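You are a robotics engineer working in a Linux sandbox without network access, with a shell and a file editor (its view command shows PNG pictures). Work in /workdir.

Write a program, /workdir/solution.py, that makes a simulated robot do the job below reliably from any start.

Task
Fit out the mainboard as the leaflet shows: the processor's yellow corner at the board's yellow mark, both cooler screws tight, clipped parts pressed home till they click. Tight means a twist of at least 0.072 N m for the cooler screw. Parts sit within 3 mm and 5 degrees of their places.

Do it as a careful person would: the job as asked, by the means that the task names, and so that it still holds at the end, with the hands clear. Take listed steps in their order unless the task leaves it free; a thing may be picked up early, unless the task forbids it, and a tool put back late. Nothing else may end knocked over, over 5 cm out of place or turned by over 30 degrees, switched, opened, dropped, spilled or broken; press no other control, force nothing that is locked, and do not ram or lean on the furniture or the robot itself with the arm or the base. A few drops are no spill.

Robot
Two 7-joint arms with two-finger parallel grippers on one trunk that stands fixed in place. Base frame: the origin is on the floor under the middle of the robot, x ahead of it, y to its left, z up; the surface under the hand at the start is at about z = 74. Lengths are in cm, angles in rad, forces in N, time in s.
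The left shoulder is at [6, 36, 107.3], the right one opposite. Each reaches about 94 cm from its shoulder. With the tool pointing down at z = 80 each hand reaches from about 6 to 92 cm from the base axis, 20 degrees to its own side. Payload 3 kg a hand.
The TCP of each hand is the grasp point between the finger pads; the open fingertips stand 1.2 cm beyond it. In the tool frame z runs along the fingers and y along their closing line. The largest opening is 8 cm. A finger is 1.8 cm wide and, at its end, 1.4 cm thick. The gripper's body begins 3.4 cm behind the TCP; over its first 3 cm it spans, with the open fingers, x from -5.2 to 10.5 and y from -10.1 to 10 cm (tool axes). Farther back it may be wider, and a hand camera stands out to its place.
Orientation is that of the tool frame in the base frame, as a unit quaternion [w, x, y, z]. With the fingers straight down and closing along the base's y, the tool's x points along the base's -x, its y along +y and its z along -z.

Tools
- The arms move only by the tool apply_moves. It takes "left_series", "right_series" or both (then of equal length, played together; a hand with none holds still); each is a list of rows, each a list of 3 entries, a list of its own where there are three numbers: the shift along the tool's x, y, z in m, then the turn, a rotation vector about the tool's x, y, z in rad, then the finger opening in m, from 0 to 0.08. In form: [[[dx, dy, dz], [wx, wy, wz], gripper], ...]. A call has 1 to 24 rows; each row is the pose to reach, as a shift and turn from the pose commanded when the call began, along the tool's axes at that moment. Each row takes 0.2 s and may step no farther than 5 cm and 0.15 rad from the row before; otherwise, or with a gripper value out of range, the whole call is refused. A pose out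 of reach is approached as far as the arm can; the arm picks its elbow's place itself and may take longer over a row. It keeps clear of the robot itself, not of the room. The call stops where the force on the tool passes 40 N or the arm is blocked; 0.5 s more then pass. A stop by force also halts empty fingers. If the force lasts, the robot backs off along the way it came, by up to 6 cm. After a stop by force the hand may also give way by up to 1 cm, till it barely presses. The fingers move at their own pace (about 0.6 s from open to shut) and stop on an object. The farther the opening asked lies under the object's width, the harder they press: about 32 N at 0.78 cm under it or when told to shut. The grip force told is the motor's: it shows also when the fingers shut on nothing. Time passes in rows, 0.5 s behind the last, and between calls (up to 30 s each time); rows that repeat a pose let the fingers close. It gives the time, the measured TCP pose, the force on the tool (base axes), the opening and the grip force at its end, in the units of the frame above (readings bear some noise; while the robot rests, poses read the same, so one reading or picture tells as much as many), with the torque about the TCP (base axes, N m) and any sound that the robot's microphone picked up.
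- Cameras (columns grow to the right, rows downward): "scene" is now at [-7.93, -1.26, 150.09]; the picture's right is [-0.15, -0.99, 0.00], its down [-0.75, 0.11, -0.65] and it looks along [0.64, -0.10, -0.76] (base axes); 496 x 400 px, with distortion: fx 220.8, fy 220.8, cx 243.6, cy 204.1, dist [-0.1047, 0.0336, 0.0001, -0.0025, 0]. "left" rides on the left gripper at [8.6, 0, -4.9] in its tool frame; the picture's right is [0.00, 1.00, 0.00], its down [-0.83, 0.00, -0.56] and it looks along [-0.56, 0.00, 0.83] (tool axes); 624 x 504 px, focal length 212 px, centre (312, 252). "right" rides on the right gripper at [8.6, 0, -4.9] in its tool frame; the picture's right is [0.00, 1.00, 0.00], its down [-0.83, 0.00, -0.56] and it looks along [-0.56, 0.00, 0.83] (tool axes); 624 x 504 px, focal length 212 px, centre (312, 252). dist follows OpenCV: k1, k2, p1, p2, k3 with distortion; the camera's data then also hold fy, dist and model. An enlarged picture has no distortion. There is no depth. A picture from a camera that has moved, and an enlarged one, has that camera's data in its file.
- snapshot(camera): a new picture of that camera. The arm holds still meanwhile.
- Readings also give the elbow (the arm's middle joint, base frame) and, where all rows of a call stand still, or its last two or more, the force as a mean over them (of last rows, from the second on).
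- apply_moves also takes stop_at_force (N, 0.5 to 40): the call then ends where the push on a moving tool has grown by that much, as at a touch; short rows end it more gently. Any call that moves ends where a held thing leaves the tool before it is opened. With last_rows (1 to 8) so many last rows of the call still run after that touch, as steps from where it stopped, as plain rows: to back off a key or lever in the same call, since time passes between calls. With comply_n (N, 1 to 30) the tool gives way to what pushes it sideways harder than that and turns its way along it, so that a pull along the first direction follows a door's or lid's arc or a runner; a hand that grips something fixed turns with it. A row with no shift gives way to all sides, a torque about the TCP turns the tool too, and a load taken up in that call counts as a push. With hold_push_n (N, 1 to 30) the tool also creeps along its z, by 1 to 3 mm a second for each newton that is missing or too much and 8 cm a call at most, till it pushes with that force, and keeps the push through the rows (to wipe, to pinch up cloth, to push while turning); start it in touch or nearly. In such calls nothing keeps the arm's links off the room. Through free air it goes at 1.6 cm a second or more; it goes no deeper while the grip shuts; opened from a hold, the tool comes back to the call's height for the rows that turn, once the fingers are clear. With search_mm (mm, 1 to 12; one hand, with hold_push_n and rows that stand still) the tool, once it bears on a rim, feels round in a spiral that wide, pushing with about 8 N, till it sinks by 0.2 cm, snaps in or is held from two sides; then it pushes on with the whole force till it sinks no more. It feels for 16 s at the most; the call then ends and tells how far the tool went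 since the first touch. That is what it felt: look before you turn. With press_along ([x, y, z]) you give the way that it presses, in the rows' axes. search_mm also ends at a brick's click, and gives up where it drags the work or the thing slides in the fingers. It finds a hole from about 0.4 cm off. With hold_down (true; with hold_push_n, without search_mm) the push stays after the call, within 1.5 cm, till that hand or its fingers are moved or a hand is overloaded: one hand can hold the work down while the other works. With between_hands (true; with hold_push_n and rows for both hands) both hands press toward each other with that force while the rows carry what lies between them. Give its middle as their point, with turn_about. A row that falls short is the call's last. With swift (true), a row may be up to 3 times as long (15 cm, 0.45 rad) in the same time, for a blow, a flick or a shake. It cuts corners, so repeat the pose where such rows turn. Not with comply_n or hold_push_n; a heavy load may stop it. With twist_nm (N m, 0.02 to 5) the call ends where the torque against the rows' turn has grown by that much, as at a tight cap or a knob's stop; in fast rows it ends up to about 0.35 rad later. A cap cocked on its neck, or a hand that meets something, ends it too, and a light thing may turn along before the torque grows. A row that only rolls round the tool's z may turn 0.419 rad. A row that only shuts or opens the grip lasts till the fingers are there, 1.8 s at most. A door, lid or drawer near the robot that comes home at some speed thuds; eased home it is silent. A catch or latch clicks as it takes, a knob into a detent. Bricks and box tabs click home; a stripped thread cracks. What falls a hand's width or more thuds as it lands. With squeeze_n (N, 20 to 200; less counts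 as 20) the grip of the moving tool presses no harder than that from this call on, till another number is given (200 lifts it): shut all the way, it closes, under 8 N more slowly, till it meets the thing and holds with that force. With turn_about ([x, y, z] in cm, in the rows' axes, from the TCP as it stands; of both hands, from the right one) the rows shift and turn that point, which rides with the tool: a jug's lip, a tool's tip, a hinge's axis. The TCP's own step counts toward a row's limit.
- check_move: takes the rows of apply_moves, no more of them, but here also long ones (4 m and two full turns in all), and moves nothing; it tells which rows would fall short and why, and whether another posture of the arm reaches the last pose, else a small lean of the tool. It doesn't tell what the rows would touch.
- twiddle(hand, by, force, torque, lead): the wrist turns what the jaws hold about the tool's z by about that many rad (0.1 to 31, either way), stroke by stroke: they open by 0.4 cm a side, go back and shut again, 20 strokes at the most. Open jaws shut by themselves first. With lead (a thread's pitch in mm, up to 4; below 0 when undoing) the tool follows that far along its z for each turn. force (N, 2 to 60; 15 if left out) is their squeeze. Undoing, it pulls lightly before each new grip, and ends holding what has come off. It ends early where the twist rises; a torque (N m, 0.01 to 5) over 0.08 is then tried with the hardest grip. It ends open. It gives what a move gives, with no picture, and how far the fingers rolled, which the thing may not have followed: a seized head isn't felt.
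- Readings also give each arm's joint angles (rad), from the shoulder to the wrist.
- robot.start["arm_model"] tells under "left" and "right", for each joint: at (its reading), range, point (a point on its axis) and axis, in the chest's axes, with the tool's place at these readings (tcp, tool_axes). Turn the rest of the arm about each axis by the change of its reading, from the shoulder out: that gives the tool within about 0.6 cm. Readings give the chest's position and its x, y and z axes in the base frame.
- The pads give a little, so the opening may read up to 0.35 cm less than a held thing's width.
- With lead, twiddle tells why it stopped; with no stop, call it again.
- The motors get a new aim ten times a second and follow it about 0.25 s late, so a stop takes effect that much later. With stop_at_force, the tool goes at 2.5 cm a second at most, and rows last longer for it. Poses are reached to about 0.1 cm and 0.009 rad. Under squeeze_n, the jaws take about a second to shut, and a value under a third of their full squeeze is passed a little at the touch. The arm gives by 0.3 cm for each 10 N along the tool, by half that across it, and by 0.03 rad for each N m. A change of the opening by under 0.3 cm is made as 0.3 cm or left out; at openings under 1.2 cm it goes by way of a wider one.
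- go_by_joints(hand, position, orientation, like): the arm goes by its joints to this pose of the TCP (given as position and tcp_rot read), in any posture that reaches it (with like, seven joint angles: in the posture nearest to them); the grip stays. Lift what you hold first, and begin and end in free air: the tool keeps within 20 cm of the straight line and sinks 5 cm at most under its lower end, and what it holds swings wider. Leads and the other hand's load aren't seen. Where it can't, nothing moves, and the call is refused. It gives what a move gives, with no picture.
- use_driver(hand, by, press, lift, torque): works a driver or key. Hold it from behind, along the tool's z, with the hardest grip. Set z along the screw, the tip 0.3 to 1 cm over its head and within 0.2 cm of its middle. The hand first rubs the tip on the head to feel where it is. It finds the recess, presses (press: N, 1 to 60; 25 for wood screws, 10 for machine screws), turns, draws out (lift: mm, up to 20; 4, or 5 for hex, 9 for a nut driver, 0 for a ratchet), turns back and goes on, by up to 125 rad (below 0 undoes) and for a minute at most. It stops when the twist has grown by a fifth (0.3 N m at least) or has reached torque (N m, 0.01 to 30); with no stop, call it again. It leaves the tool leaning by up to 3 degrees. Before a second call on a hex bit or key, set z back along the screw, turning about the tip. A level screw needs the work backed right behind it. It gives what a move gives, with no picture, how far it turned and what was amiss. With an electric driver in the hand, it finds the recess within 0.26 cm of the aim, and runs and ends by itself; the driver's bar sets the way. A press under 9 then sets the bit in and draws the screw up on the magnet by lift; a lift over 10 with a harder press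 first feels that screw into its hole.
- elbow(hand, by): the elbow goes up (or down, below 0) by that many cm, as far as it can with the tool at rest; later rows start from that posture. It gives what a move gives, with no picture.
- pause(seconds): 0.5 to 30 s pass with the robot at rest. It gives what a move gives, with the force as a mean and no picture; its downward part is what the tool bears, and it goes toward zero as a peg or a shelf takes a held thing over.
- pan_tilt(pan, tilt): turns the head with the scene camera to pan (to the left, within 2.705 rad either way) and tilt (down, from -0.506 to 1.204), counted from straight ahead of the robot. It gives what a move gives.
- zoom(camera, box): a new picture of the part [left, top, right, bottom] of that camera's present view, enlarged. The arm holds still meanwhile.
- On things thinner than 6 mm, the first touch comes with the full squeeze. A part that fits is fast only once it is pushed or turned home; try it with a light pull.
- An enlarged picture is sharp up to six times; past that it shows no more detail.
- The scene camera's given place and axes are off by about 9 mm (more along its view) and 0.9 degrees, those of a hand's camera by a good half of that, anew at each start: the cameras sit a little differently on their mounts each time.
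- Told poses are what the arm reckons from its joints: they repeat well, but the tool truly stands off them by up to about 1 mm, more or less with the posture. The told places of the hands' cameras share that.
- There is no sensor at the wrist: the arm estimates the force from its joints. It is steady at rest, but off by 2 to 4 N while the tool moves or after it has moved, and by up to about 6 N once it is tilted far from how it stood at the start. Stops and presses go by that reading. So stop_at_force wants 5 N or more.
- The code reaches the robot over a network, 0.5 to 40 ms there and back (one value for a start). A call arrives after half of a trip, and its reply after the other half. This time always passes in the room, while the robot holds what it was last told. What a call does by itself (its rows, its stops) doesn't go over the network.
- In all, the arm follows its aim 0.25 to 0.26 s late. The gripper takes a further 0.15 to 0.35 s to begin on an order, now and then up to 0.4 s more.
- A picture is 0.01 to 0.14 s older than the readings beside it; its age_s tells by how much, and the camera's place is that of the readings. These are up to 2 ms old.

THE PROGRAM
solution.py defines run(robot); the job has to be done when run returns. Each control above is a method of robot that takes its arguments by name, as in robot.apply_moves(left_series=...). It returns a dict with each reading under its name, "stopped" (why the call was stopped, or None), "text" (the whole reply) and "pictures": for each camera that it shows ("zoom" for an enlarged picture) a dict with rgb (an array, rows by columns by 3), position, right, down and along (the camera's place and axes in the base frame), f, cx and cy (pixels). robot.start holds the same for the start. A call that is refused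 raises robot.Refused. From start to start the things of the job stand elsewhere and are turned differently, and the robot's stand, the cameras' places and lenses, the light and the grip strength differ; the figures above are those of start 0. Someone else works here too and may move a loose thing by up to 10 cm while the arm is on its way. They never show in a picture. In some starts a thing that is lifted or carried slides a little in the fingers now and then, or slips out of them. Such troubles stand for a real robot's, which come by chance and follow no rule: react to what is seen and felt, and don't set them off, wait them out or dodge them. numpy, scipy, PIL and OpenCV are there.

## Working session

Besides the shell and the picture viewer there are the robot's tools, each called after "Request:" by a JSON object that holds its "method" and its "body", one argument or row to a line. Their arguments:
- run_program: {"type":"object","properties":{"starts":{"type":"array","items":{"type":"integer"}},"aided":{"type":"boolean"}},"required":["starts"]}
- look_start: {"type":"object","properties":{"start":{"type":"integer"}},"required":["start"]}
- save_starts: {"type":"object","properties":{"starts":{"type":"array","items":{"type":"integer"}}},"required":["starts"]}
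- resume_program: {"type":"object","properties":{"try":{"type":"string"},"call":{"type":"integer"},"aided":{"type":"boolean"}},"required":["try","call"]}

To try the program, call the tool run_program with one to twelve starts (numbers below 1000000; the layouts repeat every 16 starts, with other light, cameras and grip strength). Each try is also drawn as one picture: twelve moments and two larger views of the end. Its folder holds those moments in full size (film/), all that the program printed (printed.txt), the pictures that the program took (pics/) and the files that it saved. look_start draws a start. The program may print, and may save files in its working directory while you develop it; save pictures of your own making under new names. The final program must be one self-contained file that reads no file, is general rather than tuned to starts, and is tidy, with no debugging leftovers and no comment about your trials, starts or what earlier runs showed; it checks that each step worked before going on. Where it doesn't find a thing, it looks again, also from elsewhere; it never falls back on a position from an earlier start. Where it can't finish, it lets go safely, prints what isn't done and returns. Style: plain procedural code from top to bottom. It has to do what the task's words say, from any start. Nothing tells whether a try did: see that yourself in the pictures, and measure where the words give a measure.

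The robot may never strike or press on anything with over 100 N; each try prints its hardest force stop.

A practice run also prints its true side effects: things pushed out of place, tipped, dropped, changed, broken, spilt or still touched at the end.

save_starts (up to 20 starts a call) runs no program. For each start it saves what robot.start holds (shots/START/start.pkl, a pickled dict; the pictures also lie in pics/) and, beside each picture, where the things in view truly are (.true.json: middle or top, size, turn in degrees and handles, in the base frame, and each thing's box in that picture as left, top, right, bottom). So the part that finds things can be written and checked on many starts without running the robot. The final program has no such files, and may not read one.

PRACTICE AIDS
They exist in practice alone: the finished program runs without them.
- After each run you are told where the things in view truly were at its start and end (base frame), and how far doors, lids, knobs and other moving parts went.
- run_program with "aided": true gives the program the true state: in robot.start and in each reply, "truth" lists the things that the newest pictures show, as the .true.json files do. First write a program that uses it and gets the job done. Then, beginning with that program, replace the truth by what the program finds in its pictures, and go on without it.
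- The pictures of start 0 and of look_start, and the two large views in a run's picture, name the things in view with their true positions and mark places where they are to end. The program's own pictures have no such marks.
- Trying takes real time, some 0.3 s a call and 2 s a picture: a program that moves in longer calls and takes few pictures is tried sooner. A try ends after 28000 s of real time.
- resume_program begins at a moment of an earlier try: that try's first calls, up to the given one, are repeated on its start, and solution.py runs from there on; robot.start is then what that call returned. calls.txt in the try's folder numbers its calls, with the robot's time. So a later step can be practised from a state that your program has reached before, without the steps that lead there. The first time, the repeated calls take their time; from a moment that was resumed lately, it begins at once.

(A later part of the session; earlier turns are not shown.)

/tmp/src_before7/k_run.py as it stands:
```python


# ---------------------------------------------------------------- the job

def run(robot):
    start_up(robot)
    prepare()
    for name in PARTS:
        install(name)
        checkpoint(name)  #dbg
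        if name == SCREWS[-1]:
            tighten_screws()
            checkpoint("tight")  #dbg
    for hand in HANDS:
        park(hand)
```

```bash
cd /workdir; cat src/g_plan.py src/h_hold.py
```

```text
# ---------------------------------------------------------------- planning

def from_above(cost, yaw, span, x, y, tips, top):
    """Grasps (cost, pose, width) with the fingertips at the height tips, upright and leaning."""
    result = []
    for lean in np.radians([0, -12, 12, -24, 24, -36, 36, -48, 48]):
        depth = top - tips
        corner = (1.2 * np.sin(lean) - 0.9 * np.cos(lean) * np.sign(lean)) * max(1 - depth / 1.8, 0)
        corner *= min(1, 0.9 * abs(np.tan(lean)) / depth)  # a shallow grasp is made with the pad's lower corner
        pose = shift(-corner, 0, tips + 1.2 * np.cos(lean) + 0.9 * abs(np.sin(lean))) @ spin([0, -lean, 0]) @ DOWN
        result.append((cost + 8 * lean ** 2 + abs(lean), flat(x, y, 0, yaw) @ pose, span))
    return result


def seen_from(frame, grasps):
    return [(cost, frame @ pose, span) for cost, pose, span in grasps]


def holds_from(grasps, rolls=(0,), play=0.8):
    """The grasps, either way round, with the tool's pose and the fingers' width both shut and open.

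    The open fingers may come rolled about the thing's x by some degrees; shutting them turns it square.
    """
    table = [(cost + abs(roll) / 9, pose @ turn("z", flip), span, span + play + abs(roll) / 18,
              shift(*pose[:3, 3]) @ turn("x", roll) @ shift(*-pose[:3, 3]) @ pose @ turn("z", flip), roll == 0)
             for cost, pose, span in grasps for flip in (0, 180) for roll in rolls if span * abs(roll) < 75]
    return SimpleNamespace(**dict(zip(("cost", "grasp", "span", "opening", "reach", "square"),
                                      map(np.array, zip(*table)))))


def hold_of(holds, k):
    return SimpleNamespace(**{key: values[k] for key, values in vars(holds).items()})


def part(seat, ways, entry, home, grasps, clips=True, **options):
    """A part: its seat on the board, in how many ways it fits there, how far above the seat it may first
    meet something, under which height it has found its way in, and how it can be held."""
    return SimpleNamespace(seats=np.array([flat(*seat, 360 * k / ways) for k in range(ways)]), entry=entry,
                           home=home, clips=clips, holds=holds_from(grasps, **options))


SCREW_LYING = inverse(POSTURES["screw"][0]) @ shift(z=TABLE)
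SCREW_GRASPS = (
    [(abs(lean) / 15 + 0.3 * abs(x), shift(z=1.17) @ turn("y", lean) @ shift(x, 0, 0.95) @ DOWN, 0.9)
     for lean in (0, -10, 10, -20, 20) for x in (0, -0.45, 0.45) if x * lean <= 0]
    + [(0, SCREW_LYING @ shift(-0.22, 0, 1.28) @ DOWN, 0.45)]
    + seen_from(SCREW_LYING, from_above(1, 0, 0.9, 1.13, 0, 0.08, 0.8)))
VIDEO_GRASPS = (
    [grasp for x in (0.3, -1.3) for grasp in from_above(abs(x), 0, 2.1, x, -0.975, 4.1, 6.33)]
    + [grasp for x, bottom in ((7.4, 0.54), (-3.1, 0)) for grasp in seen_from(
        turn("x", -90), from_above(0, 0, 6.33 - bottom, x, -(6.33 + bottom) / 2, -1.1, 0.9))]
    + seen_from(turn("x", 90), from_above(0, 0, 5.28, 7.4, 3.46, 0.4, 1.93)))
MEMORY_GRASPS = [grasp for y in (0, -2.5, 2.5) for grasp in from_above(abs(y), 90, 0.62, 0, y, 1.9, 3.45)]
NETWORK_GRASPS = [grasp for x in (0.3, -1.3, 1.8) for grasp in from_above(abs(x - 0.3), 0, 0.76, x, -0.3, 3.2, 5)]
PARTS = {  # in the leaflet's order
    "processor": part((-1.4, 4, 0.3), 1, 0.3, 0.13, from_above(0, 0, 3.15, 0, 0, 0.2, 0.44)
                      + from_above(0.3, 90, 3.15, 0, 0, 0.2, 0.44), clips=False, play=0.4),
    "frame": part((-1.4, 4, 0), 4, 0.75, 0.18, from_above(0, 0, 5.78, 0, 0, 0.2, 0.7)
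                  + from_above(0, 90, 5.78, 0, 0, 0.2, 0.7), clips=False),
    "low sink": part((-1.4, 8.8, 0.14), 2, 0.75, 0.4, from_above(0, 0, 1.6, 0, 0, 0.75, 1.5)
                     + from_above(3, 90, 4.8, 0, 0, 0.8, 1.5)),
    "tall sink": part((-8.6, 4.4, 0.14), 2, 0.75, 0.4, from_above(0, 0, 4.6, 0, 0, 1.0, 2.2)
                      + from_above(1, 90, 2.2, 0, 0, 0.7, 2.2)),
    "drive sink": part((-3.6, -1.4, 0.14), 2, 0.75, 0.4, from_above(0, 0, 2.2, 0, 0, 0.64, 1)
                       + from_above(3, 90, 6, 0, 0, 0.45, 1)),
    "chipset sink": part((8, -6.8, 0.14), 2, 0.75, 0.4, from_above(0, 0, 3.6, 0, 0, 0.25, 1.2)
                         + from_above(0.5, 0, 3.6, 0, 0, 0.66, 1.2) + from_above(3, 90, 2.6, 0, 0, 0.45, 1.2)),
    "cooler": part((-1.4, 4, 0.74), 2, 0.95, 0.25, from_above(0, 0, 5.8, 0, 0, 1.3, 3)
                   + from_above(2, 90, 5.8, 0, 0, 1.4, 3), clips=False),
    "screw 1": part((3.3, 4, 0.82), 48, 0.55, 0.25, SCREW_GRASPS, clips=False),
    "screw 2": part((-6.1, 4, 0.82), 48, 0.55, 0.25, SCREW_GRASPS, clips=False),
    "fan": part((-1.4, 4, 3.74), 4, 0.6, 0.35, from_above(0, 0, 6, 0, 0, 0.25, 1.5)
                + from_above(0, 90, 6, 0, 0, 0.25, 1.5)),
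    "memory 1": part((6.6, 2.8, 0.19), 1, 0.6, 0.37, MEMORY_GRASPS),
    "memory 2": part((9, 2.8, 0.19), 1, 0.6, 0.37, MEMORY_GRASPS),
    "network card": part((-6.35, -8.8, 0.15), 1, 0.6, 0.37, NETWORK_GRASPS),
    "video card": part((-3.2, -4.4, 0.15), 1, 0.8, 0.55, VIDEO_GRASPS, rolls=(0, -11, 11, -20, 20, -28, 28)),
}
DRIVER_HOLDS = holds_from(from_above(0, 90, 4.2, 0, 0, 18.2, 21.7) + from_above(1, 0, 4.2, 0, 0, 18.2, 21.7), play=1.6)


def pinched(points, pose, spare):
    """The range in the tool's y of the points that lie between the pads, taken as larger by spare."""
    x, y, z = apply(inverse(pose), points).T
    y = y[(np.abs(x) < 0.9 + spare) & (np.abs(z - 0.3) < 0.9 + spare)]
    return np.array([y.min(), y.max()]) if len(y) else np.zeros(2)


def makeshift_holds(name, play=0.8):
    """Holds for a thing that has fallen anyhow: from above, closing along one of its own axes."""
    model, vertical, grasps = model_of(name), S.things[name][2, :3], []
    for across in np.eye(3)[np.abs(vertical) < 0.55]:
        frame, up = np.eye(4), unit(vertical - across * (vertical @ across))
        frame[:3, :3] = np.column_stack([np.cross(across, up), across, up])
        frame[:3, 3] = model.middle
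        points = apply(inverse(frame), np.vstack([model.face, model.edge]))
        step = min(model.radius / 3, 1.1)
        count = int((points[:, 0].max() + 0.5) / step)
        for x in step * np.arange(-count, count + 1):
            top = points[np.abs(points[:, 0] - x) < 0.9, 2].max(initial=-np.inf)
            for tips in {max(points[:, 2].min() + 0.1, top - depth) for depth in (0.5, 1, 1.7)}:
                for cost, pose, _ in from_above(abs(x) / 3, 0, 0, x, 0, tips, top) if top > tips + 0.2 else []:
                    inner, outer = pinched(points, pose, -0.1), pinched(points, pose, 0.1)
                    if 0.3 < np.ptp(inner) < 7.1 and np.ptp(outer) - np.ptp(inner) < 0.1:
                        grasps.append((cost + 0.6 / (top - tips), frame @ pose @ shift(y=inner.mean()), np.ptp(inner)))
    if not grasps:
        raise Trouble(f"the {name} offers no hold")
    return holds_from(grasps, play=play)


def hand_gaps(poses, openings, others, floor=TABLE):
    """The least gap to the others of the hand at each pose with each opening, and on its way in."""
    least = np.zeros(len(poses))
    for opening in np.unique(openings):
        these = openings == opening
        least[these] = np.minimum(*(gaps(poses[these] @ shift(z=-back), hand_boxes(opening), others, floor)
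                                    for back in (0, 1.5)))
    return least


def strain(hand, poses, openings, others, rise=3.5, slack=0.0):
    """How awkward each pose is for the hand, which also has to rise from it; infinite where it cannot.

    With slack, the hand may seem to overlap the others by that much.
    """
    costs = np.full(len(poses), np.inf)
    gap = hand_gaps(poses, openings, others) + slack
    fine = np.flatnonzero(gap > 0.03)
    if len(fine):
        angles, room = postures(hand, poses[fine])
        room = np.minimum(room, postures(hand, raised(poses[fine], rise))[1])
        gap = np.minimum.reduce([gap[fine], arm_gaps(hand, angles) + 0.5,
                                 hand_gaps(raised(poses[fine], 1.5), openings[fine], others) + slack])
        costs[fine] = np.where(np.minimum(room, gap) > 0.03, 0.12 / room.clip(0.03) + 0.1 / gap.clip(0.03), np.inf)
    return costs


def easiest(hand, places, grasps, openings, others, rise=3.5, slack=0.0):
    """For each grasp, the least strain with the thing at one of the places, and that place."""
    poses = (np.asarray(places)[:, None] @ grasps).reshape(-1, 4, 4)
    table = strain(hand, poses, np.tile(openings, len(places)), others, rise, slack).reshape(len(places), -1)
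    return table.min(0), np.asarray(places)[table.argmin(0)]


def hold_costs(name, holds):
    """The costs of the holds; infinite where the gripper's body would touch the thing."""
    poses, halves = hand_boxes(8)
    clear = gaps(holds.grasp, (poses[6:], halves[6:]), model_of(name).boxes, -np.inf) > 0.15
    return np.where(clear, holds.cost, np.inf)


def seat_costs(name, hand, holds):
    """The strain of seating the part with this hand in each of the holds."""
    return easiest(hand, S.things["board"] @ PARTS[name].seats, holds.grasp, holds.span + 0.4, obstacles(name))[0]


def meetings(name, giver, given, taken):
    """Low poses of the part in free air where the one hand can hold it so and the other take it so."""
    down, across = unit(given[:3, 2] + taken[:3, 2]), unit(taken[:3, 2] - given[:3, 2]) * side_of(giver)
    level = np.eye(4)
    level[:3, :3] = np.cross(down, across), across, -down
    level = level @ shift(*-(given[:3, 3] + taken[:3, 3]) / 2)
    poses = np.array([flat(x, y, z, yaw) @ turn("y", lean) @ level for x in (42, 52, 62) for y in (-24, -12, 0, 12, 24)
                      for z in (79, 83, 88, 94) for yaw in (0, -30, 30) for lean in (0, -20)])
    others = obstacles(name)
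    costs = np.where(gaps(poses, model_of(name).boxes, others) > 2, (poses @ given)[:, 2, 3] / 10, np.inf)
    costs += 1.0 * (np.abs(apply(inverse(S.things["board"]), (poses @ given)[:, :3, 3])[:, :2]) < 15).all(1)
    for hand, grasp in ((giver, given), (other_hand(giver), taken)):
        fine = np.flatnonzero(np.isfinite(costs) & (gaps(poses @ grasp, hand_boxes(8), others) > 1.5))
        if not len(fine):
            return []
        angles, room = postures(hand, poses[fine] @ grasp)
        room = np.minimum(room, postures(hand, poses[fine] @ grasp @ shift(z=-8))[1])
        more = np.full(len(poses), np.inf)
        more[fine] = np.where((room > 0.2) & (arm_gaps(hand, angles) > 1), 0.5 / room.clip(0.2), np.inf)
        costs += more
    return poses[np.argsort(costs)[:min(6, np.isfinite(costs).sum())]]


def taking_costs(name, taker):
    """The costs of the part's holds for a hand that is to take it over and seat it."""
    holds = PARTS[name].holds
    return np.where(holds.square, hold_costs(name, holds) + seat_costs(name, taker, holds), np.inf)


def handovers(name, giver, given, span, costs, slack=0.0):
    """The ways in which the other hand can take the part over, as its hold and the part's pose."""
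    holds = PARTS[name].holds
    gap = hand_gaps(holds.grasp, holds.opening, placed(hand_boxes(span + 0.5), given), -np.inf) + slack
    askew = np.abs(holds.grasp[:, :3, 2] @ given[:3, 2]) < 0.95
    costs = np.where((gap > 0.05) & askew, costs + 0.1 / gap.clip(0.05), np.inf)
    for k in np.argsort(costs)[:min(4, np.isfinite(costs).sum())]:
        for pose in meetings(name, giver, given, holds.grasp[k]):
            yield hold_of(holds, k), pose


def free_spots(name, lying=None):
    """Poses at which the thing could lie on the bare table, as usual or in the given postures."""
    model = model_of(name)
    places = [shift(x, y) for x in np.arange(S.table_edge + model.radius + 3, 70, 3) for y in range(-48, 49, 3)]
    room = (shift(z=TABLE + 2)[None], np.array([[model.radius + 2.5] * 2 + [1]]))
    costs = [max(np.linalg.norm(place[:2, 3] - shoulder(hand)[:2]) for hand in HANDS) - 2 * gap
             + 0.25 * np.linalg.norm(place[:2, 3] - middle_of(name)[:2]) if gap > 0 else np.inf
             for place, gap in zip(places, gaps(places, room, obstacles(name), -np.inf))]
    chosen = []
    for k in np.argsort(costs)[:np.isfinite(costs).sum()]:
        if len(chosen) < 4 and all(np.linalg.norm(places[k] - other) > 7 for other in chosen):
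            chosen.append(places[k])
    return [place @ turn("z", yaw) @ shift(*-apply(pose, model.middle)[:2]) @ pose for place in chosen
            for yaw in range(0, 360, 45) for pose in lying or ON_TABLE.get(name.rstrip(" 12"), [shift(z=TABLE)])]


def picks_of(name, holds, rise=3.5, slack=0.0):
    """The ways to take the thing up, the easiest first; those that have been tried before cost more."""
    pose, picks = S.things[name], []
    standing = name in SCREWS and abs(pose[2, 2]) > 0.9
    alike = [pose @ turn("z", yaw) for yaw in (range(0, 360, 30) if standing else [0])]
    for hand in HANDS:
        costs, poses = easiest(hand, alike, holds.reach, holds.opening, obstacles(name), rise, slack)
        costs += hold_costs(name, holds)
        picks += [SimpleNamespace(cost=costs[k] + 0.7 * S.tried.count((name, hand, k)), hand=hand, number=k,
                                  pose=poses[k], hold=hold_of(holds, k)) for k in np.flatnonzero(np.isfinite(costs))]
    return sorted(picks, key=lambda plan: plan.cost)


def cheapest(picks, more):
    """The best pick, given what each hold costs each hand later on, and its cost; None if there is none."""
    costs = [plan.cost + more[plan.hand][plan.number] for plan in picks] + [np.inf]
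    return picks[np.argmin(costs)] if min(costs) < np.inf else None, min(costs)


def pick_to_pass(name, picks):
    """The easiest pick after which the other hand can take the part over and seat it."""
    costs = {hand: taking_costs(name, other_hand(hand)) for hand in HANDS}
    for plan in picks[:400]:
        for _ in handovers(name, plan.hand, plan.hold.grasp, plan.hold.span, costs[plan.hand]):
            return plan
    return None


def pick_to_lay(name, picks):
    """The easiest pick after which the part can be laid on the table the right way up."""
    spots = free_spots(name)
    for plan in [plan for plan in picks if spots and (spots[0] @ plan.hold.grasp)[2, 2] < -0.5][:24]:
        if easiest(plan.hand, spots, plan.hold.grasp[None], [plan.hold.span + 0.6], obstacles(name))[0][0] < np.inf:
            return plan
    return None


def plan_pick(name, laid):
    """How to pick the part up, and whether it is only to be laid down again in a handier way.

    That is done where there is no other way, or, unless it has been done before, only an awkward one.
    """
    for play, slack in ((None, 0), (0.8, 0), (0.4, 0.15)):
        holds = makeshift_holds(name, play) if play else PARTS[name].holds
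        picks = picks_of(name, holds, slack=slack)
        direct, cost = cheapest(picks, {hand: seat_costs(name, hand, holds) for hand in HANDS})
        print("plan", name, play, len(picks), round(float(cost), 1))  #dbg
        aside = pick_to_lay(name, picks) if cost > 6 else None
        if laid or name in CARDS + SCREWS or not aside:
            plan = direct or pick_to_pass(name, picks)
            if plan:
                return plan, False
        if aside:
            return aside, True
    raise Trouble(f"no hand can take the {name}")


def plan_driver():
    """How to pick the driver up so that it reaches both screws and its stand."""
    for makeshift in (False, True):
        holds = makeshift_holds("driver") if makeshift else DRIVER_HOLDS
        stops = [S.things["board"] @ PARTS[name].seats[::4] @ shift(z=1) for name in SCREWS] + [driver_places(range(0, 360, 30))]
        more = {hand: sum(easiest(hand, places, holds.grasp, holds.span, obstacles("driver"))[0]
                          for places in stops) for hand in HANDS}
        plan, cost = cheapest(picks_of("driver", holds, 8), more)
        print("plan driver", makeshift, cost)  #dbg
        if plan:
            return plan
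    raise Trouble("no hand can bring the driver to the screws")


def driver_places(yaws):
    """The driver's pose in its stand, turned by each of these angles."""
    return np.array([S.things["stand"] @ S.in_stand @ turn("z", yaw) for yaw in yaws])


# ---------------------------------------------------------------- holding

IN_PADS = np.array([1, 0, 1, 0, 1, 0])  # how a thing can slide between the fingers, in the tool's axes


def held_pose(hand):
    return tool(hand) @ S.held[hand][1]


def goal_for(hand, pose):
    """The tool's pose that puts the held thing at this pose."""
    return pose @ inverse(S.held[hand][1])


def held_fit(name, view, before):
    """Fits a held thing to a picture: where it was, where it may have sagged to, else wherever it fits."""
    pivot, spread = view.tool @ shift(z=0.6), np.array([0.1, 0.1, 0.1, 0.02, 0.03, 0.02])
    best = refine(name, [view], before, before, spread, pivot)
    sag = unit(-view.tool[2, :3] * IN_PADS[:3])
    reach = 0.2 * model_of(name).radius + 0.2
    near = [shift(*depth * sag) for depth in (0.13, 0.26, 0.4)]
    far = [nudge(slide) for slide in S.random.uniform(-1, 1, (120, 6)) * [0.6 * reach, 0, reach, 0, 0.12, 0]]
    for good, slides, gain, looser in ((0.93, near, 0.04, 1), (0.66, far, 0.17, 2)):
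        if best[1] < good:
            starts = pivot @ np.array(slides) @ inverse(pivot) @ before
            fits = [refine(name, [view], start, start, spread * looser, pivot, reach=0.15 * looser) for start in starts]
            best = max([best] + [found for found in fits if found[1] > best[1] + gain], key=lambda found: found[1])
    return best


def in_hand(hand):
    """Measures how the held thing sits in the fingers."""
    name, grip = S.held[hand]
    model = model_of(name)
    view = photograph(hand, apply(held_pose(hand), model.middle), 1.1 * model.radius + 0.3)
    check_holds()
    pose, match = held_fit(name, view, view.tool @ grip)
    keep("held", view, pose=pose, name=name)  #dbg
    print("in hand", name, six(inverse(view.tool) @ pose @ inverse(grip)), round(match, 2), width(hand))  #dbg
    if match > 0.7 * clear_match(name):
        S.held[hand] = name, inverse(view.tool) @ pose


def stand_off(name, grasp):
    """How far the hand has to back off from this grasp for its fingertips to be clear of the thing."""
    backs = np.arange(1, 9, 0.25)
    clear = gaps([grasp @ shift(z=-back) for back in backs], hand_boxes(0), model_of(name).boxes, -np.inf) > 0.6
    return backs[clear.argmax()] if clear.any() else backs[-1]


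def reach_in(hand, goal, back, force):
    """Moves the open fingers round a thing from back cm away; draws back if they meet something."""
    settle(hand, goal @ shift(z=0.3 - back), 0.07)
    for _ in range(2):
        if not move(hand, goal, 0.4, stop_at_force=force)["stopped"]:
            break
    print("reach in", six(inverse(goal) @ tool(hand)))  #dbg
    if apart(tool(hand), goal)[0] > 0.25:
        move(hand, goal @ shift(z=-back), 1)
        raise Trouble("the fingers met something")
    settle(hand, goal, 0.06)


def grip_shut(hand, name, pose, hold, askew=0.0):
    """Shuts the fingers on a thing; tells whether they hold it. Caught askew, it may seem that much wider."""
    set_fingers(hand, 0)
    if S.reading[hand + "_gripper_force"] < 10:
        stay(hand, 4)
    print("shut", width(hand), hold.span, brief(S.reading, {hand + "_series": 0}))  #dbg
    if not max(hold.span - 0.4, 0.15) < width(hand) < hold.span + 0.16 + askew:
        set_fingers(hand, hold.opening)
        return False
    S.held[hand] = name, nudge(IN_PADS * six_of(inverse(tool(hand)) @ pose @ hold.reach)) @ inverse(hold.grasp)
    return True


def pick(name, plan, rise=3.5):
    """Takes a thing up."""
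    hand, hold, model = plan.hand, plan.hold, model_of(name)
    S.tried.append((name, hand, plan.number))
    print("pick", name, hand, six(hold.reach @ DOWN), float(hold.opening))  #dbg
    pose, back = plan.pose, stand_off(name, hold.reach)
    set_fingers(hand, hold.opening)
    travel(hand, pose @ hold.reach @ shift(z=-back))
    view = photograph(hand, middle_of(name), 1.2 * model.radius + 0.3)
    if in_sight(name, view, pose):
        freedom = LEVEL * [1, 1, 1, 1, 1, name not in SCREWS or abs(pose[2, 2]) < 0.9]
        pose, match = fit(name, [view], pose, min(0.15, 0.1 * model.radius), freedom)
        keep(name, view, pose=pose)  #dbg
        print("hover", name, six(inverse(plan.pose) @ pose), round(match, 2), back)  #dbg
        if match < 0.75 * clear_match(name) or apart(pose @ hold.reach, plan.pose @ hold.reach)[0] > 0.6:
            raise Trouble(f"the {name} is no longer where it was")
    S.things[name] = S.origin = pose
    goal = pose @ hold.reach
    reach_in(hand, goal, back, 8)
    if not grip_shut(hand, name, pose, hold, 0 if hold.square else 0.35):
        move(hand, goal @ shift(z=-back), 1)
        raise Trouble(f"the fingers did not get hold of the {name}")
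    if move(hand, raised(tool(hand), rise), 0.7)["stopped"]:
        raise Trouble(f"the {name} does not come free")


def release(hand, others):
    """Opens the fingers as far as the others leave room, and draws them back."""
    name, grip = S.held[hand]
    S.things[name], S.held[hand] = held_pose(hand), None
    openings = width(hand) + np.array([1.6, 1.2, 0.9, 0.65, 0.45])
    room = hand_gaps(np.tile(tool(hand), (5, 1, 1)), openings, others, -np.inf)
    set_fingers(hand, openings[np.argmax(room > min(0.25, room[-1] - 0.02))])
    move(hand, tool(hand) @ shift(z=-stand_off(name, inverse(grip))), 0.7)


def strain_at(hand, places, wider):
    """The strain of having the held thing at each of the places, with room to open the fingers wider.

    If there is no other way, the fingers may brush against things.
    """
    poses = goal_for(hand, np.reshape(places, (-1, 4, 4)))
    for slack in (0, 0.15, 0.3):
        costs = strain(hand, poses, np.full(len(poses), width(hand) + wider), obstacles(), slack=slack)
        if np.isfinite(costs).any():
            break
    return costs


def put_down(hand, places):
    """Sets the held thing down at the handiest of the places."""
    name = S.held[hand][0]
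    costs = strain_at(hand, places, 0.6) + [apart(place, held_pose(hand))[0] / 100 for place in places]
    if not np.isfinite(costs).any():
        raise NoWay(f"there is no place for the {name}")
    place = places[costs.argmin()]
    print("put down", name, show(place))  #dbg
    travel(hand, goal_for(hand, raised(place, 3)))
    in_hand(hand)
    settle(hand, goal_for(hand, raised(place, 2.6)), 0.08)
    move(hand, goal_for(hand, raised(place, -0.15)), 0.3, stop_at_force=6)
    release(hand, obstacles())
    S.things[name] = place


def meet(giver):
    """Brings the held part and the other hand together. Gives the hold that this hand is to take."""
    (name, grip), taker = S.held[giver], other_hand(giver)
    park(taker)
    for hold, place in handovers(name, giver, inverse(grip), width(giver), taking_costs(name, taker), slack=0.15):
        goal, ready = goal_for(giver, place), place @ hold.grasp @ shift(z=-stand_off(name, hold.grasp) - 4)
        if route(giver, S.aim[giver], goal, all_but(giver)) \
                and route(taker, S.aim[taker], ready, joined(obstacles(), placed(carried(giver), goal))):
            print("handover", show(place), six(hold.grasp @ DOWN), hold.span)  #dbg
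            set_fingers(taker, hold.opening)
            travel(giver, goal)
            travel(taker, ready, alone=False)
            return hold
    raise NoWay(f"the {name} cannot be passed to the other hand")


def seen_by_taker(giver, grasp):
    """The pose of the part in the one hand as the other hand's camera sees it."""
    name, before = S.held[giver][0], held_pose(giver)
    model = model_of(name)
    view = photograph(other_hand(giver), apply(before, model.middle), 1.1 * model.radius + 0.4)
    sight = np.linalg.qr((before[:3, 3] - camera(view)[:3, 3])[:, None], "complete")[0]
    pivot = shift(*(before @ grasp)[:3, 3])
    pivot[:3, :3] = sight * np.linalg.det(sight)
    pose, match = refine(name, [view], before, before, np.array([0.05, 0.2, 0.2, 0.015, 0.015, 0.015]), pivot,
                         placed(hand_boxes(width(giver)), tool(giver)), 0.25)
    keep("taker", view, pose=pose, name=name)  #dbg
    print("taker sees", six(inverse(before @ grasp) @ pose @ grasp), round(match, 2))  #dbg
    return pose if match > 0.7 * clear_match(name) else before


def hand_over(giver):
    """Passes the held part to the other hand, in a hold with which that one can seat it."""
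    name, taker, hold = S.held[giver][0], other_hand(giver), meet(giver)
    back = stand_off(name, hold.grasp) + 0.4
    in_hand(giver)
    move(taker, held_pose(giver) @ hold.grasp @ shift(z=-back), 1.5, stop_at_force=8)
    pose = seen_by_taker(giver, hold.grasp)
    checkpoint("meeting")  #dbg
    reach_in(taker, pose @ hold.grasp, back, 6)
    if not grip_shut(taker, name, pose, hold, 0.1 * hold.span):
        move(taker, pose @ hold.grasp @ shift(z=-back - 4), 1)
        raise Trouble(f"the other hand did not get hold of the {name}")
    release(giver, placed(hand_boxes(width(taker)), tool(taker)))
    move(giver, tool(giver) @ shift(z=-5), 2)
    in_hand(taker)
```

```bash
cd /workdir; cat src/i_fit.py src/j_screws.py src/k_run.py
```

```text
# ---------------------------------------------------------------- fitting a part

ROUND_ABOUT = np.array([(0, 0), (0, 0), (1, 0), (-1, 0), (0, 1), (0, -1), (1, 1), (-1, -1), (1, -1), (-1, 1)])


def sight_board(hand, point):
    """Measures the board's pose by the dots round a point on it. Tells whether they were seen."""
    board = S.things["board"]
    for target, half in ((0.8 * point * [1, 1, 0], 6), (0 * point, 11)):
        view = photograph(hand, apply(board, target), half)
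        match = match_dots(view, board, 0.3) or match_dots(view, board, 1.5)
        keep("dots", view)  #dbg
        print("dots", match and (six(inverse(board) @ match[0]), len(match[1])))  #dbg
        if match and len(match[1]) >= 10:
            put("board", levelled(match[0]))
            return True
    return False


def best_seat(hand):
    """The handiest way to seat the part as it is held; None if there is none."""
    seats = PARTS[S.held[hand][0]].seats
    costs = strain_at(hand, S.things["board"] @ seats, 0.4)
    print("seat costs", costs.min().round(1))  #dbg
    return seats[costs.argmin()] if np.isfinite(costs).any() else None


def over_seat(hand, seat, height):
    return goal_for(hand, raised(S.things["board"] @ seat, height))


def off_seat(hand, seat):
    """The held thing's pose as seen from its seat."""
    return inverse(S.things["board"] @ seat) @ held_pose(hand)


def push_down(hand, force, count, **options):
    way = S.aim[hand][:3, :3].T @ [0, 0, -1]
    return stay(hand, count, hold_push_n=force, press_along=way.tolist(), **options)


def bear_down(hand, force):
    """Takes a step toward pressing with this force, and straight down, although the arm gives slantwise."""
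    felt = S.reading[hand + "_force"] - S.idle
    down = 0.04 * np.clip(force - felt[2], -20, 7)
    inward = unit((shoulder(hand) - tool(hand)[:3, 3])[:2])
    move(hand, shift(*(0.007 * felt[:2] + 0.15 * down * inward), -down) @ S.aim[hand])


def ease_off(hand):
    """Takes the push off what the hand bears on."""
    for _ in range(5):
        if S.reading[hand + "_force"][2] - S.idle[2] > 4:
            bear_down(hand, 0)
    print("eased", brief(S.reading, {hand + "_series": 0}))  #dbg


def bring_over(hand, seat, height):
    """Brings the held thing above its seat and measures the board from there."""
    for _ in range(2):
        travel(hand, over_seat(hand, seat, height))
        if sight_board(hand, seat[:3, 3]):
            return
        park(hand)
        locate("board")


def lower(hand, seat, aside):
    """Lowers the held part onto its seat, a little aside, till it touches. Tells whether it has gone in."""
    name, grip = S.held[hand]
    kind, aim = PARTS[name], seat @ shift(*aside)
    in_hand(hand)
    if apart(grip, S.held[hand][1])[1] > 3 and best_seat(hand) is None:
        raise Trouble(f"the {name} has turned in the fingers")
    settle(hand, over_seat(hand, aim, kind.entry + 0.3))
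    S.idle = np.array(S.reading[hand + "_force"])
    print("over", six(off_seat(hand, seat)))  #dbg
    for _ in range(2):
        move(hand, over_seat(hand, aim, -0.1), 0.15, stop_at_force=6)
        print("lowered", six(off_seat(hand, seat)))  #dbg
        if off_seat(hand, seat)[2, 3] < kind.home:
            return True
    return False


def back_up(hand, seat):
    """Lifts the held part off its seat and measures the board anew."""
    move(hand, raised(tool(hand), PARTS[S.held[hand][0]].entry + 0.9 - off_seat(hand, seat)[2, 3]), 0.5)
    sight_board(hand, seat[:3, 3])


def lay_in(hand, seat):
    """Lays a loose part into its seat; where it catches, tries again a little aside."""
    name = S.held[hand][0]
    for aside in 0.09 * ROUND_ABOUT:
        if lower(hand, seat, aside):
            if name not in SCREWS:
                push_down(hand, 8, 4)
                ease_off(hand)
            return
        back_up(hand, seat)
    raise Trouble(f"the {name} does not go into its seat")


def press_home(hand):
    """Pushes down ever harder till the clips snap, and eases off again; tells whether they did."""
    for _ in range(14):
        if "snap" in S.sounds or S.reading[hand + "_force"][2] - S.idle[2] > 31:
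            break
        bear_down(hand, 34)
        print("push", show(tool(hand)), brief(S.reading, {hand + "_series": 0}))  #dbg
    ease_off(hand)
    return "snap" in S.sounds


def clip_in(hand, seat):
    """Presses a part home till it clicks; where it catches, feels round for the way in."""
    name, S.sounds = S.held[hand][0], ""
    for attempt, aside in enumerate(0.09 * ROUND_ABOUT[:6]):
        entered = lower(hand, seat, aside)
        if attempt and not entered:
            push_down(hand, 14, 4, search_mm=4)
            print("searched", six(off_seat(hand, seat)), brief(S.reading, {hand + "_series": 0}))  #dbg
        if (entered or attempt) and press_home(hand) or "snap" in S.sounds:
            return
        if entered and (attempt > 1 or tool(hand)[2, 2] > -0.96):
            release(hand, obstacles())
            raise Trouble(f"the {name} has to be gripped anew to be pressed home")
        back_up(hand, seat)
    raise Trouble(f"the {name} does not click home")


def seat_taken(name, pose):
    """The seat in which a part with this pose sits; None if there is none."""
    for seat in PARTS[name].seats:
        away = inverse(S.things["board"] @ seat) @ pose
        lowest, angle = (-0.7, 10) if name in SCREWS else (-0.25, 3)
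        if np.hypot(*away[:2, 3]) < 0.2 and lowest < away[2, 3] < 0.25 and apart(np.eye(4), away)[1] < angle:
            return seat
    return None


def seen_seated(hand, name):
    """Whether a picture shows the part to sit in its seat."""
    model, pose = model_of(name), S.things[name]
    view = photograph(hand, middle_of(name), 1.2 * model.radius + 0.3)
    spread = np.array([0.05, 0.05, 0.2, 0.03, 0.03, 0.01]) * np.repeat([1, 3 / model.radius], 3)
    found, match = refine(name, [view], pose, pose, spread, pose, obstacles(name))
    keep("after", view, pose=found, name=name)  #dbg
    print("after", six(inverse(pose) @ found), round(match, 2))  #dbg
    return match > 0.8 * clear_match(name) and seat_taken(name, found) is not None


def seat_part(hand):
    """Puts the held part into its seat, and notes it as seated once that is heard or seen."""
    name, seat = S.held[hand][0], best_seat(hand)
    if seat is None:
        raise Trouble(f"the {name} cannot be seated as it is held")
    kind = PARTS[name]
    bring_over(hand, seat, kind.entry + 1.6)
    checkpoint("over " + name)  #dbg
    if kind.clips:
        clip_in(hand, seat)
        S.seats[name] = seat
    else:
        lay_in(hand, seat)
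    print("seated", six(off_seat(hand, seat)))  #dbg
    release(hand, obstacles())
    put(name, S.things["board"] @ seat)
    move(hand, raised(tool(hand), 1.5))
    if not kind.clips and seen_seated(hand, name):
        S.seats[name] = seat


def let_go(hand):
    """Sets down what the hand holds: in its stand or on the bare table, else where it was taken, else anyhow."""
    name = S.held[hand][0]
    move(hand, raised(tool(hand), 2), 0.7)
    if name == "driver":
        return return_driver(hand)
    for places in (free_spots(name), [S.origin], free_spots(name, [resting(name, held_pose(hand))])):
        try:
            return put_down(hand, places)
        except NoWay:
            continue
    set_down_here(hand)


def set_down_here(hand):
    """Lowers the held thing till it touches, and lets it go."""
    move(hand, raised(tool(hand), TABLE - tool(hand)[2, 3]), 0.5, stop_at_force=6)
    release(hand, obstacles())


def recover():
    """Frees the hands after a mishap, and looks round if things may have been pushed."""
    for hand in HANDS:
        if S.held[hand]:
            let_go(hand)
    if S.doubt or "board" not in S.things:
        locate("board")
        renew_stock()


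def install(name):
    """Fetches a part and fits it, with new attempts after a mishap."""
    laid = False
    for attempt in range(10):
        try:
            recover()
            if name in S.seats:
                return
            locate(name)
            seat = None if PARTS[name].clips else seat_taken(name, S.things[name])
            if seat is not None:
                S.seats[name] = seat
                continue
            plan, aside = plan_pick(name, laid)
            pick(name, plan)
            in_hand(plan.hand)
            if aside:
                put_down(plan.hand, free_spots(name))
                laid = True
            elif best_seat(plan.hand) is None:
                checkpoint("picked " + name)  #dbg
                hand_over(plan.hand)
                seat_part(other_hand(plan.hand))
            else:
                seat_part(plan.hand)
        except Trouble as trouble:
            print("Trying again:", trouble)
            trouble_seen(trouble)  #dbg
            if attempt % 3 == 2 and name in known(*S.seats):
                S.lost[name] = S.things.pop(name)  # perhaps something else has been taken for it
    if name not in S.seats:
        raise Trouble(f"the {name} could not be fitted")


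# ---------------------------------------------------------------- the screws

def sight_tip(hand):
    """Measures where the held driver's tip is; the driver may have tipped in the fingers."""
    view = photograph(hand, apply(held_pose(hand), [0, 0, 6]), 4)
    check_holds()
    starts = [view.tool @ turn("y", pitch) @ S.held[hand][1] for pitch in (0, -1.3, 1.3, -2.6, 2.6, -4, 4)]
    spread = np.array([0.1, 0.1, 0.05, 0.01, 0.02, 0.01])
    fits = [refine("driver", [view], start, start, spread, view.tool, reach=0.3) for start in starts]
    found, match = max(fits, key=lambda found: found[1] + 0.1 * (found is fits[0]))
    keep("tip", view, pose=found, name="driver")  #dbg
    print("tip", six(inverse(held_pose(hand)) @ found), [round(f[1], 2) for f in fits])  #dbg
    if match > 0.4:
        S.held[hand] = "driver", inverse(view.tool) @ found


def draw_out(hand, weight):
    """Takes the push and the twist off the bit, which else sticks in the screw's head."""
    move(hand, raised(S.aim[hand], 0.5))
    for _ in range(3):
        tip = shift(*held_pose(hand)[:3, 3])
        move(hand, tip @ turn("z", 1.5) @ inverse(tip) @ S.aim[hand])
        move(hand, raised(S.aim[hand], 0.3))
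        print("draw", brief(S.reading, {hand + "_series": 0}))  #dbg
        if S.reading[hand + "_force"][2] > weight - 4.5:
            break
    move(hand, raised(S.aim[hand], 2), 0.5)


def tighten(hand, name):
    """Drives a screw in till it has sunk and the driver's clutch clicks."""
    heads = PARTS[name].seats @ shift(z=1.35)
    head = heads[strain_at(hand, S.things["board"] @ heads, 0).argmin()]
    bring_over(hand, head, 4)
    for aside in 0.15 * ROUND_ABOUT[:6]:
        sight_tip(hand)
        settle(hand, over_seat(hand, head @ shift(*aside), 0.5), 0.06)
        checkpoint("drive")  #dbg
        S.sounds, lowest, weight = "", np.inf, S.reading[hand + "_force"][2]
        for _ in range(6):
            push_down(hand, 12, 12)
            height = off_seat(hand, head)[2, 3]
            print("drive", six(off_seat(hand, head)), brief(S.reading, {hand + "_series": 0}))  #dbg
            if "click" in S.sounds or height > lowest - 0.03 or height < -1.3:
                break
            lowest = height
        if "click" in S.sounds and height < -0.38:
            S.tight.append(name)
        draw_out(hand, weight)
        if name in S.tight:
            return
        sight_board(hand, head[:3, 3])
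    del S.seats[name]
    raise Trouble(f"the {name} does not get tight")


def return_driver(hand):
    """Puts the driver back into its stand, turned as it stood if that can be done."""
    yaws = np.arange(-180, 180, 10)
    for attempt in range(4):
        place = driver_places(yaws)[(strain_at(hand, driver_places(yaws), 0.6) + np.abs(yaws)).argmin()]
        travel(hand, goal_for(hand, raised(place, 8)))
        view = photograph(hand, middle_of("stand"), 14)
        keep("stand", view, pose=S.things["stand"])  #dbg
        if renew("stand", [view]):
            continue
        sight_tip(hand)
        settle(hand, goal_for(hand, raised(place, 6.9)), 0.08)
        move(hand, goal_for(hand, raised(place, -0.2)), 0.5, stop_at_force=7)
        if attempt and held_pose(hand)[2, 3] > place[2, 3] + 1.5:
            push_down(hand, 9, 4, search_mm=8)
            move(hand, raised(tool(hand), place[2, 3] - 0.2 - held_pose(hand)[2, 3]), 0.5, stop_at_force=7)
        print("driver back", six(inverse(place) @ held_pose(hand)))  #dbg
        if held_pose(hand)[2, 3] < place[2, 3] + 1.5:
            release(hand, obstacles())
            return put("driver", place)
        move(hand, raised(tool(hand), 1.5), 0.7)
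    raise Trouble("the driver does not go back into its stand")


def driver_stands():
    return "driver" in S.things and S.things["driver"][2, 2] > 0.99 and S.things["driver"][2, 3] < TABLE + 2.2


def tighten_screws():
    """Fetches the electric driver, tightens both screws and puts it back, with new attempts after a mishap."""
    for _ in range(6):
        try:
            recover()
            for name in SCREWS:
                install(name)
            if len(S.tight) == 2 and driver_stands():
                return
            locate("driver")
            if driver_stands():
                S.in_stand = inverse(S.things["stand"]) @ S.things["driver"]
            plan = plan_driver()
            pick("driver", plan, rise=8)
            for name in SCREWS:
                if name not in S.tight:
                    tighten(plan.hand, name)
            return return_driver(plan.hand)
        except Trouble as trouble:
            print("Trying again:", trouble)
            trouble_seen(trouble)  #dbg
    raise Trouble("the work with the driver could not be finished")


# ---------------------------------------------------------------- the job

def get_ready():
    """Finds all things, with new attempts if that fails."""
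    for _ in range(3):
        try:
            return prepare()
        except Trouble as trouble:
            print("Looking again:", trouble)
            trouble_seen(trouble)  #dbg
    raise Trouble("the things could not be found")


def clear_hands():
    """Sets down whatever is still held, and takes the hands away from the work."""
    for hand in HANDS:
        for step in (let_go, set_down_here):
            try:
                if S.held[hand]:
                    step(hand)
            except Trouble as trouble:
                print("While letting go:", trouble)
    for hand in HANDS:
        try:
            park(hand)
        except Trouble as trouble:
            print("While drawing back:", trouble)


def run(robot):
    start_up(robot)
    try:
        get_ready()
        for name in PARTS:
            install(name)
            checkpoint(name)  #dbg
            if name == SCREWS[-1]:
                tighten_screws()
                checkpoint("tight")  #dbg
    except Trouble as trouble:
        print("Giving up:", trouble)
        say("Giving up:", trouble)  #dbg
    clear_hands()
    undone = [f"{name} not fitted" for name in PARTS if name not in S.seats]
    undone += [f"{name} not tight" for name in SCREWS if name not in S.tight]
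    undone += ["driver not in its stand"] * (not driver_stands())
    print("Not done: " + ", ".join(undone) if undone else "All parts are fitted and both screws are tight.")
    say(S.calls, undone or "ALL DONE")  #dbg
```

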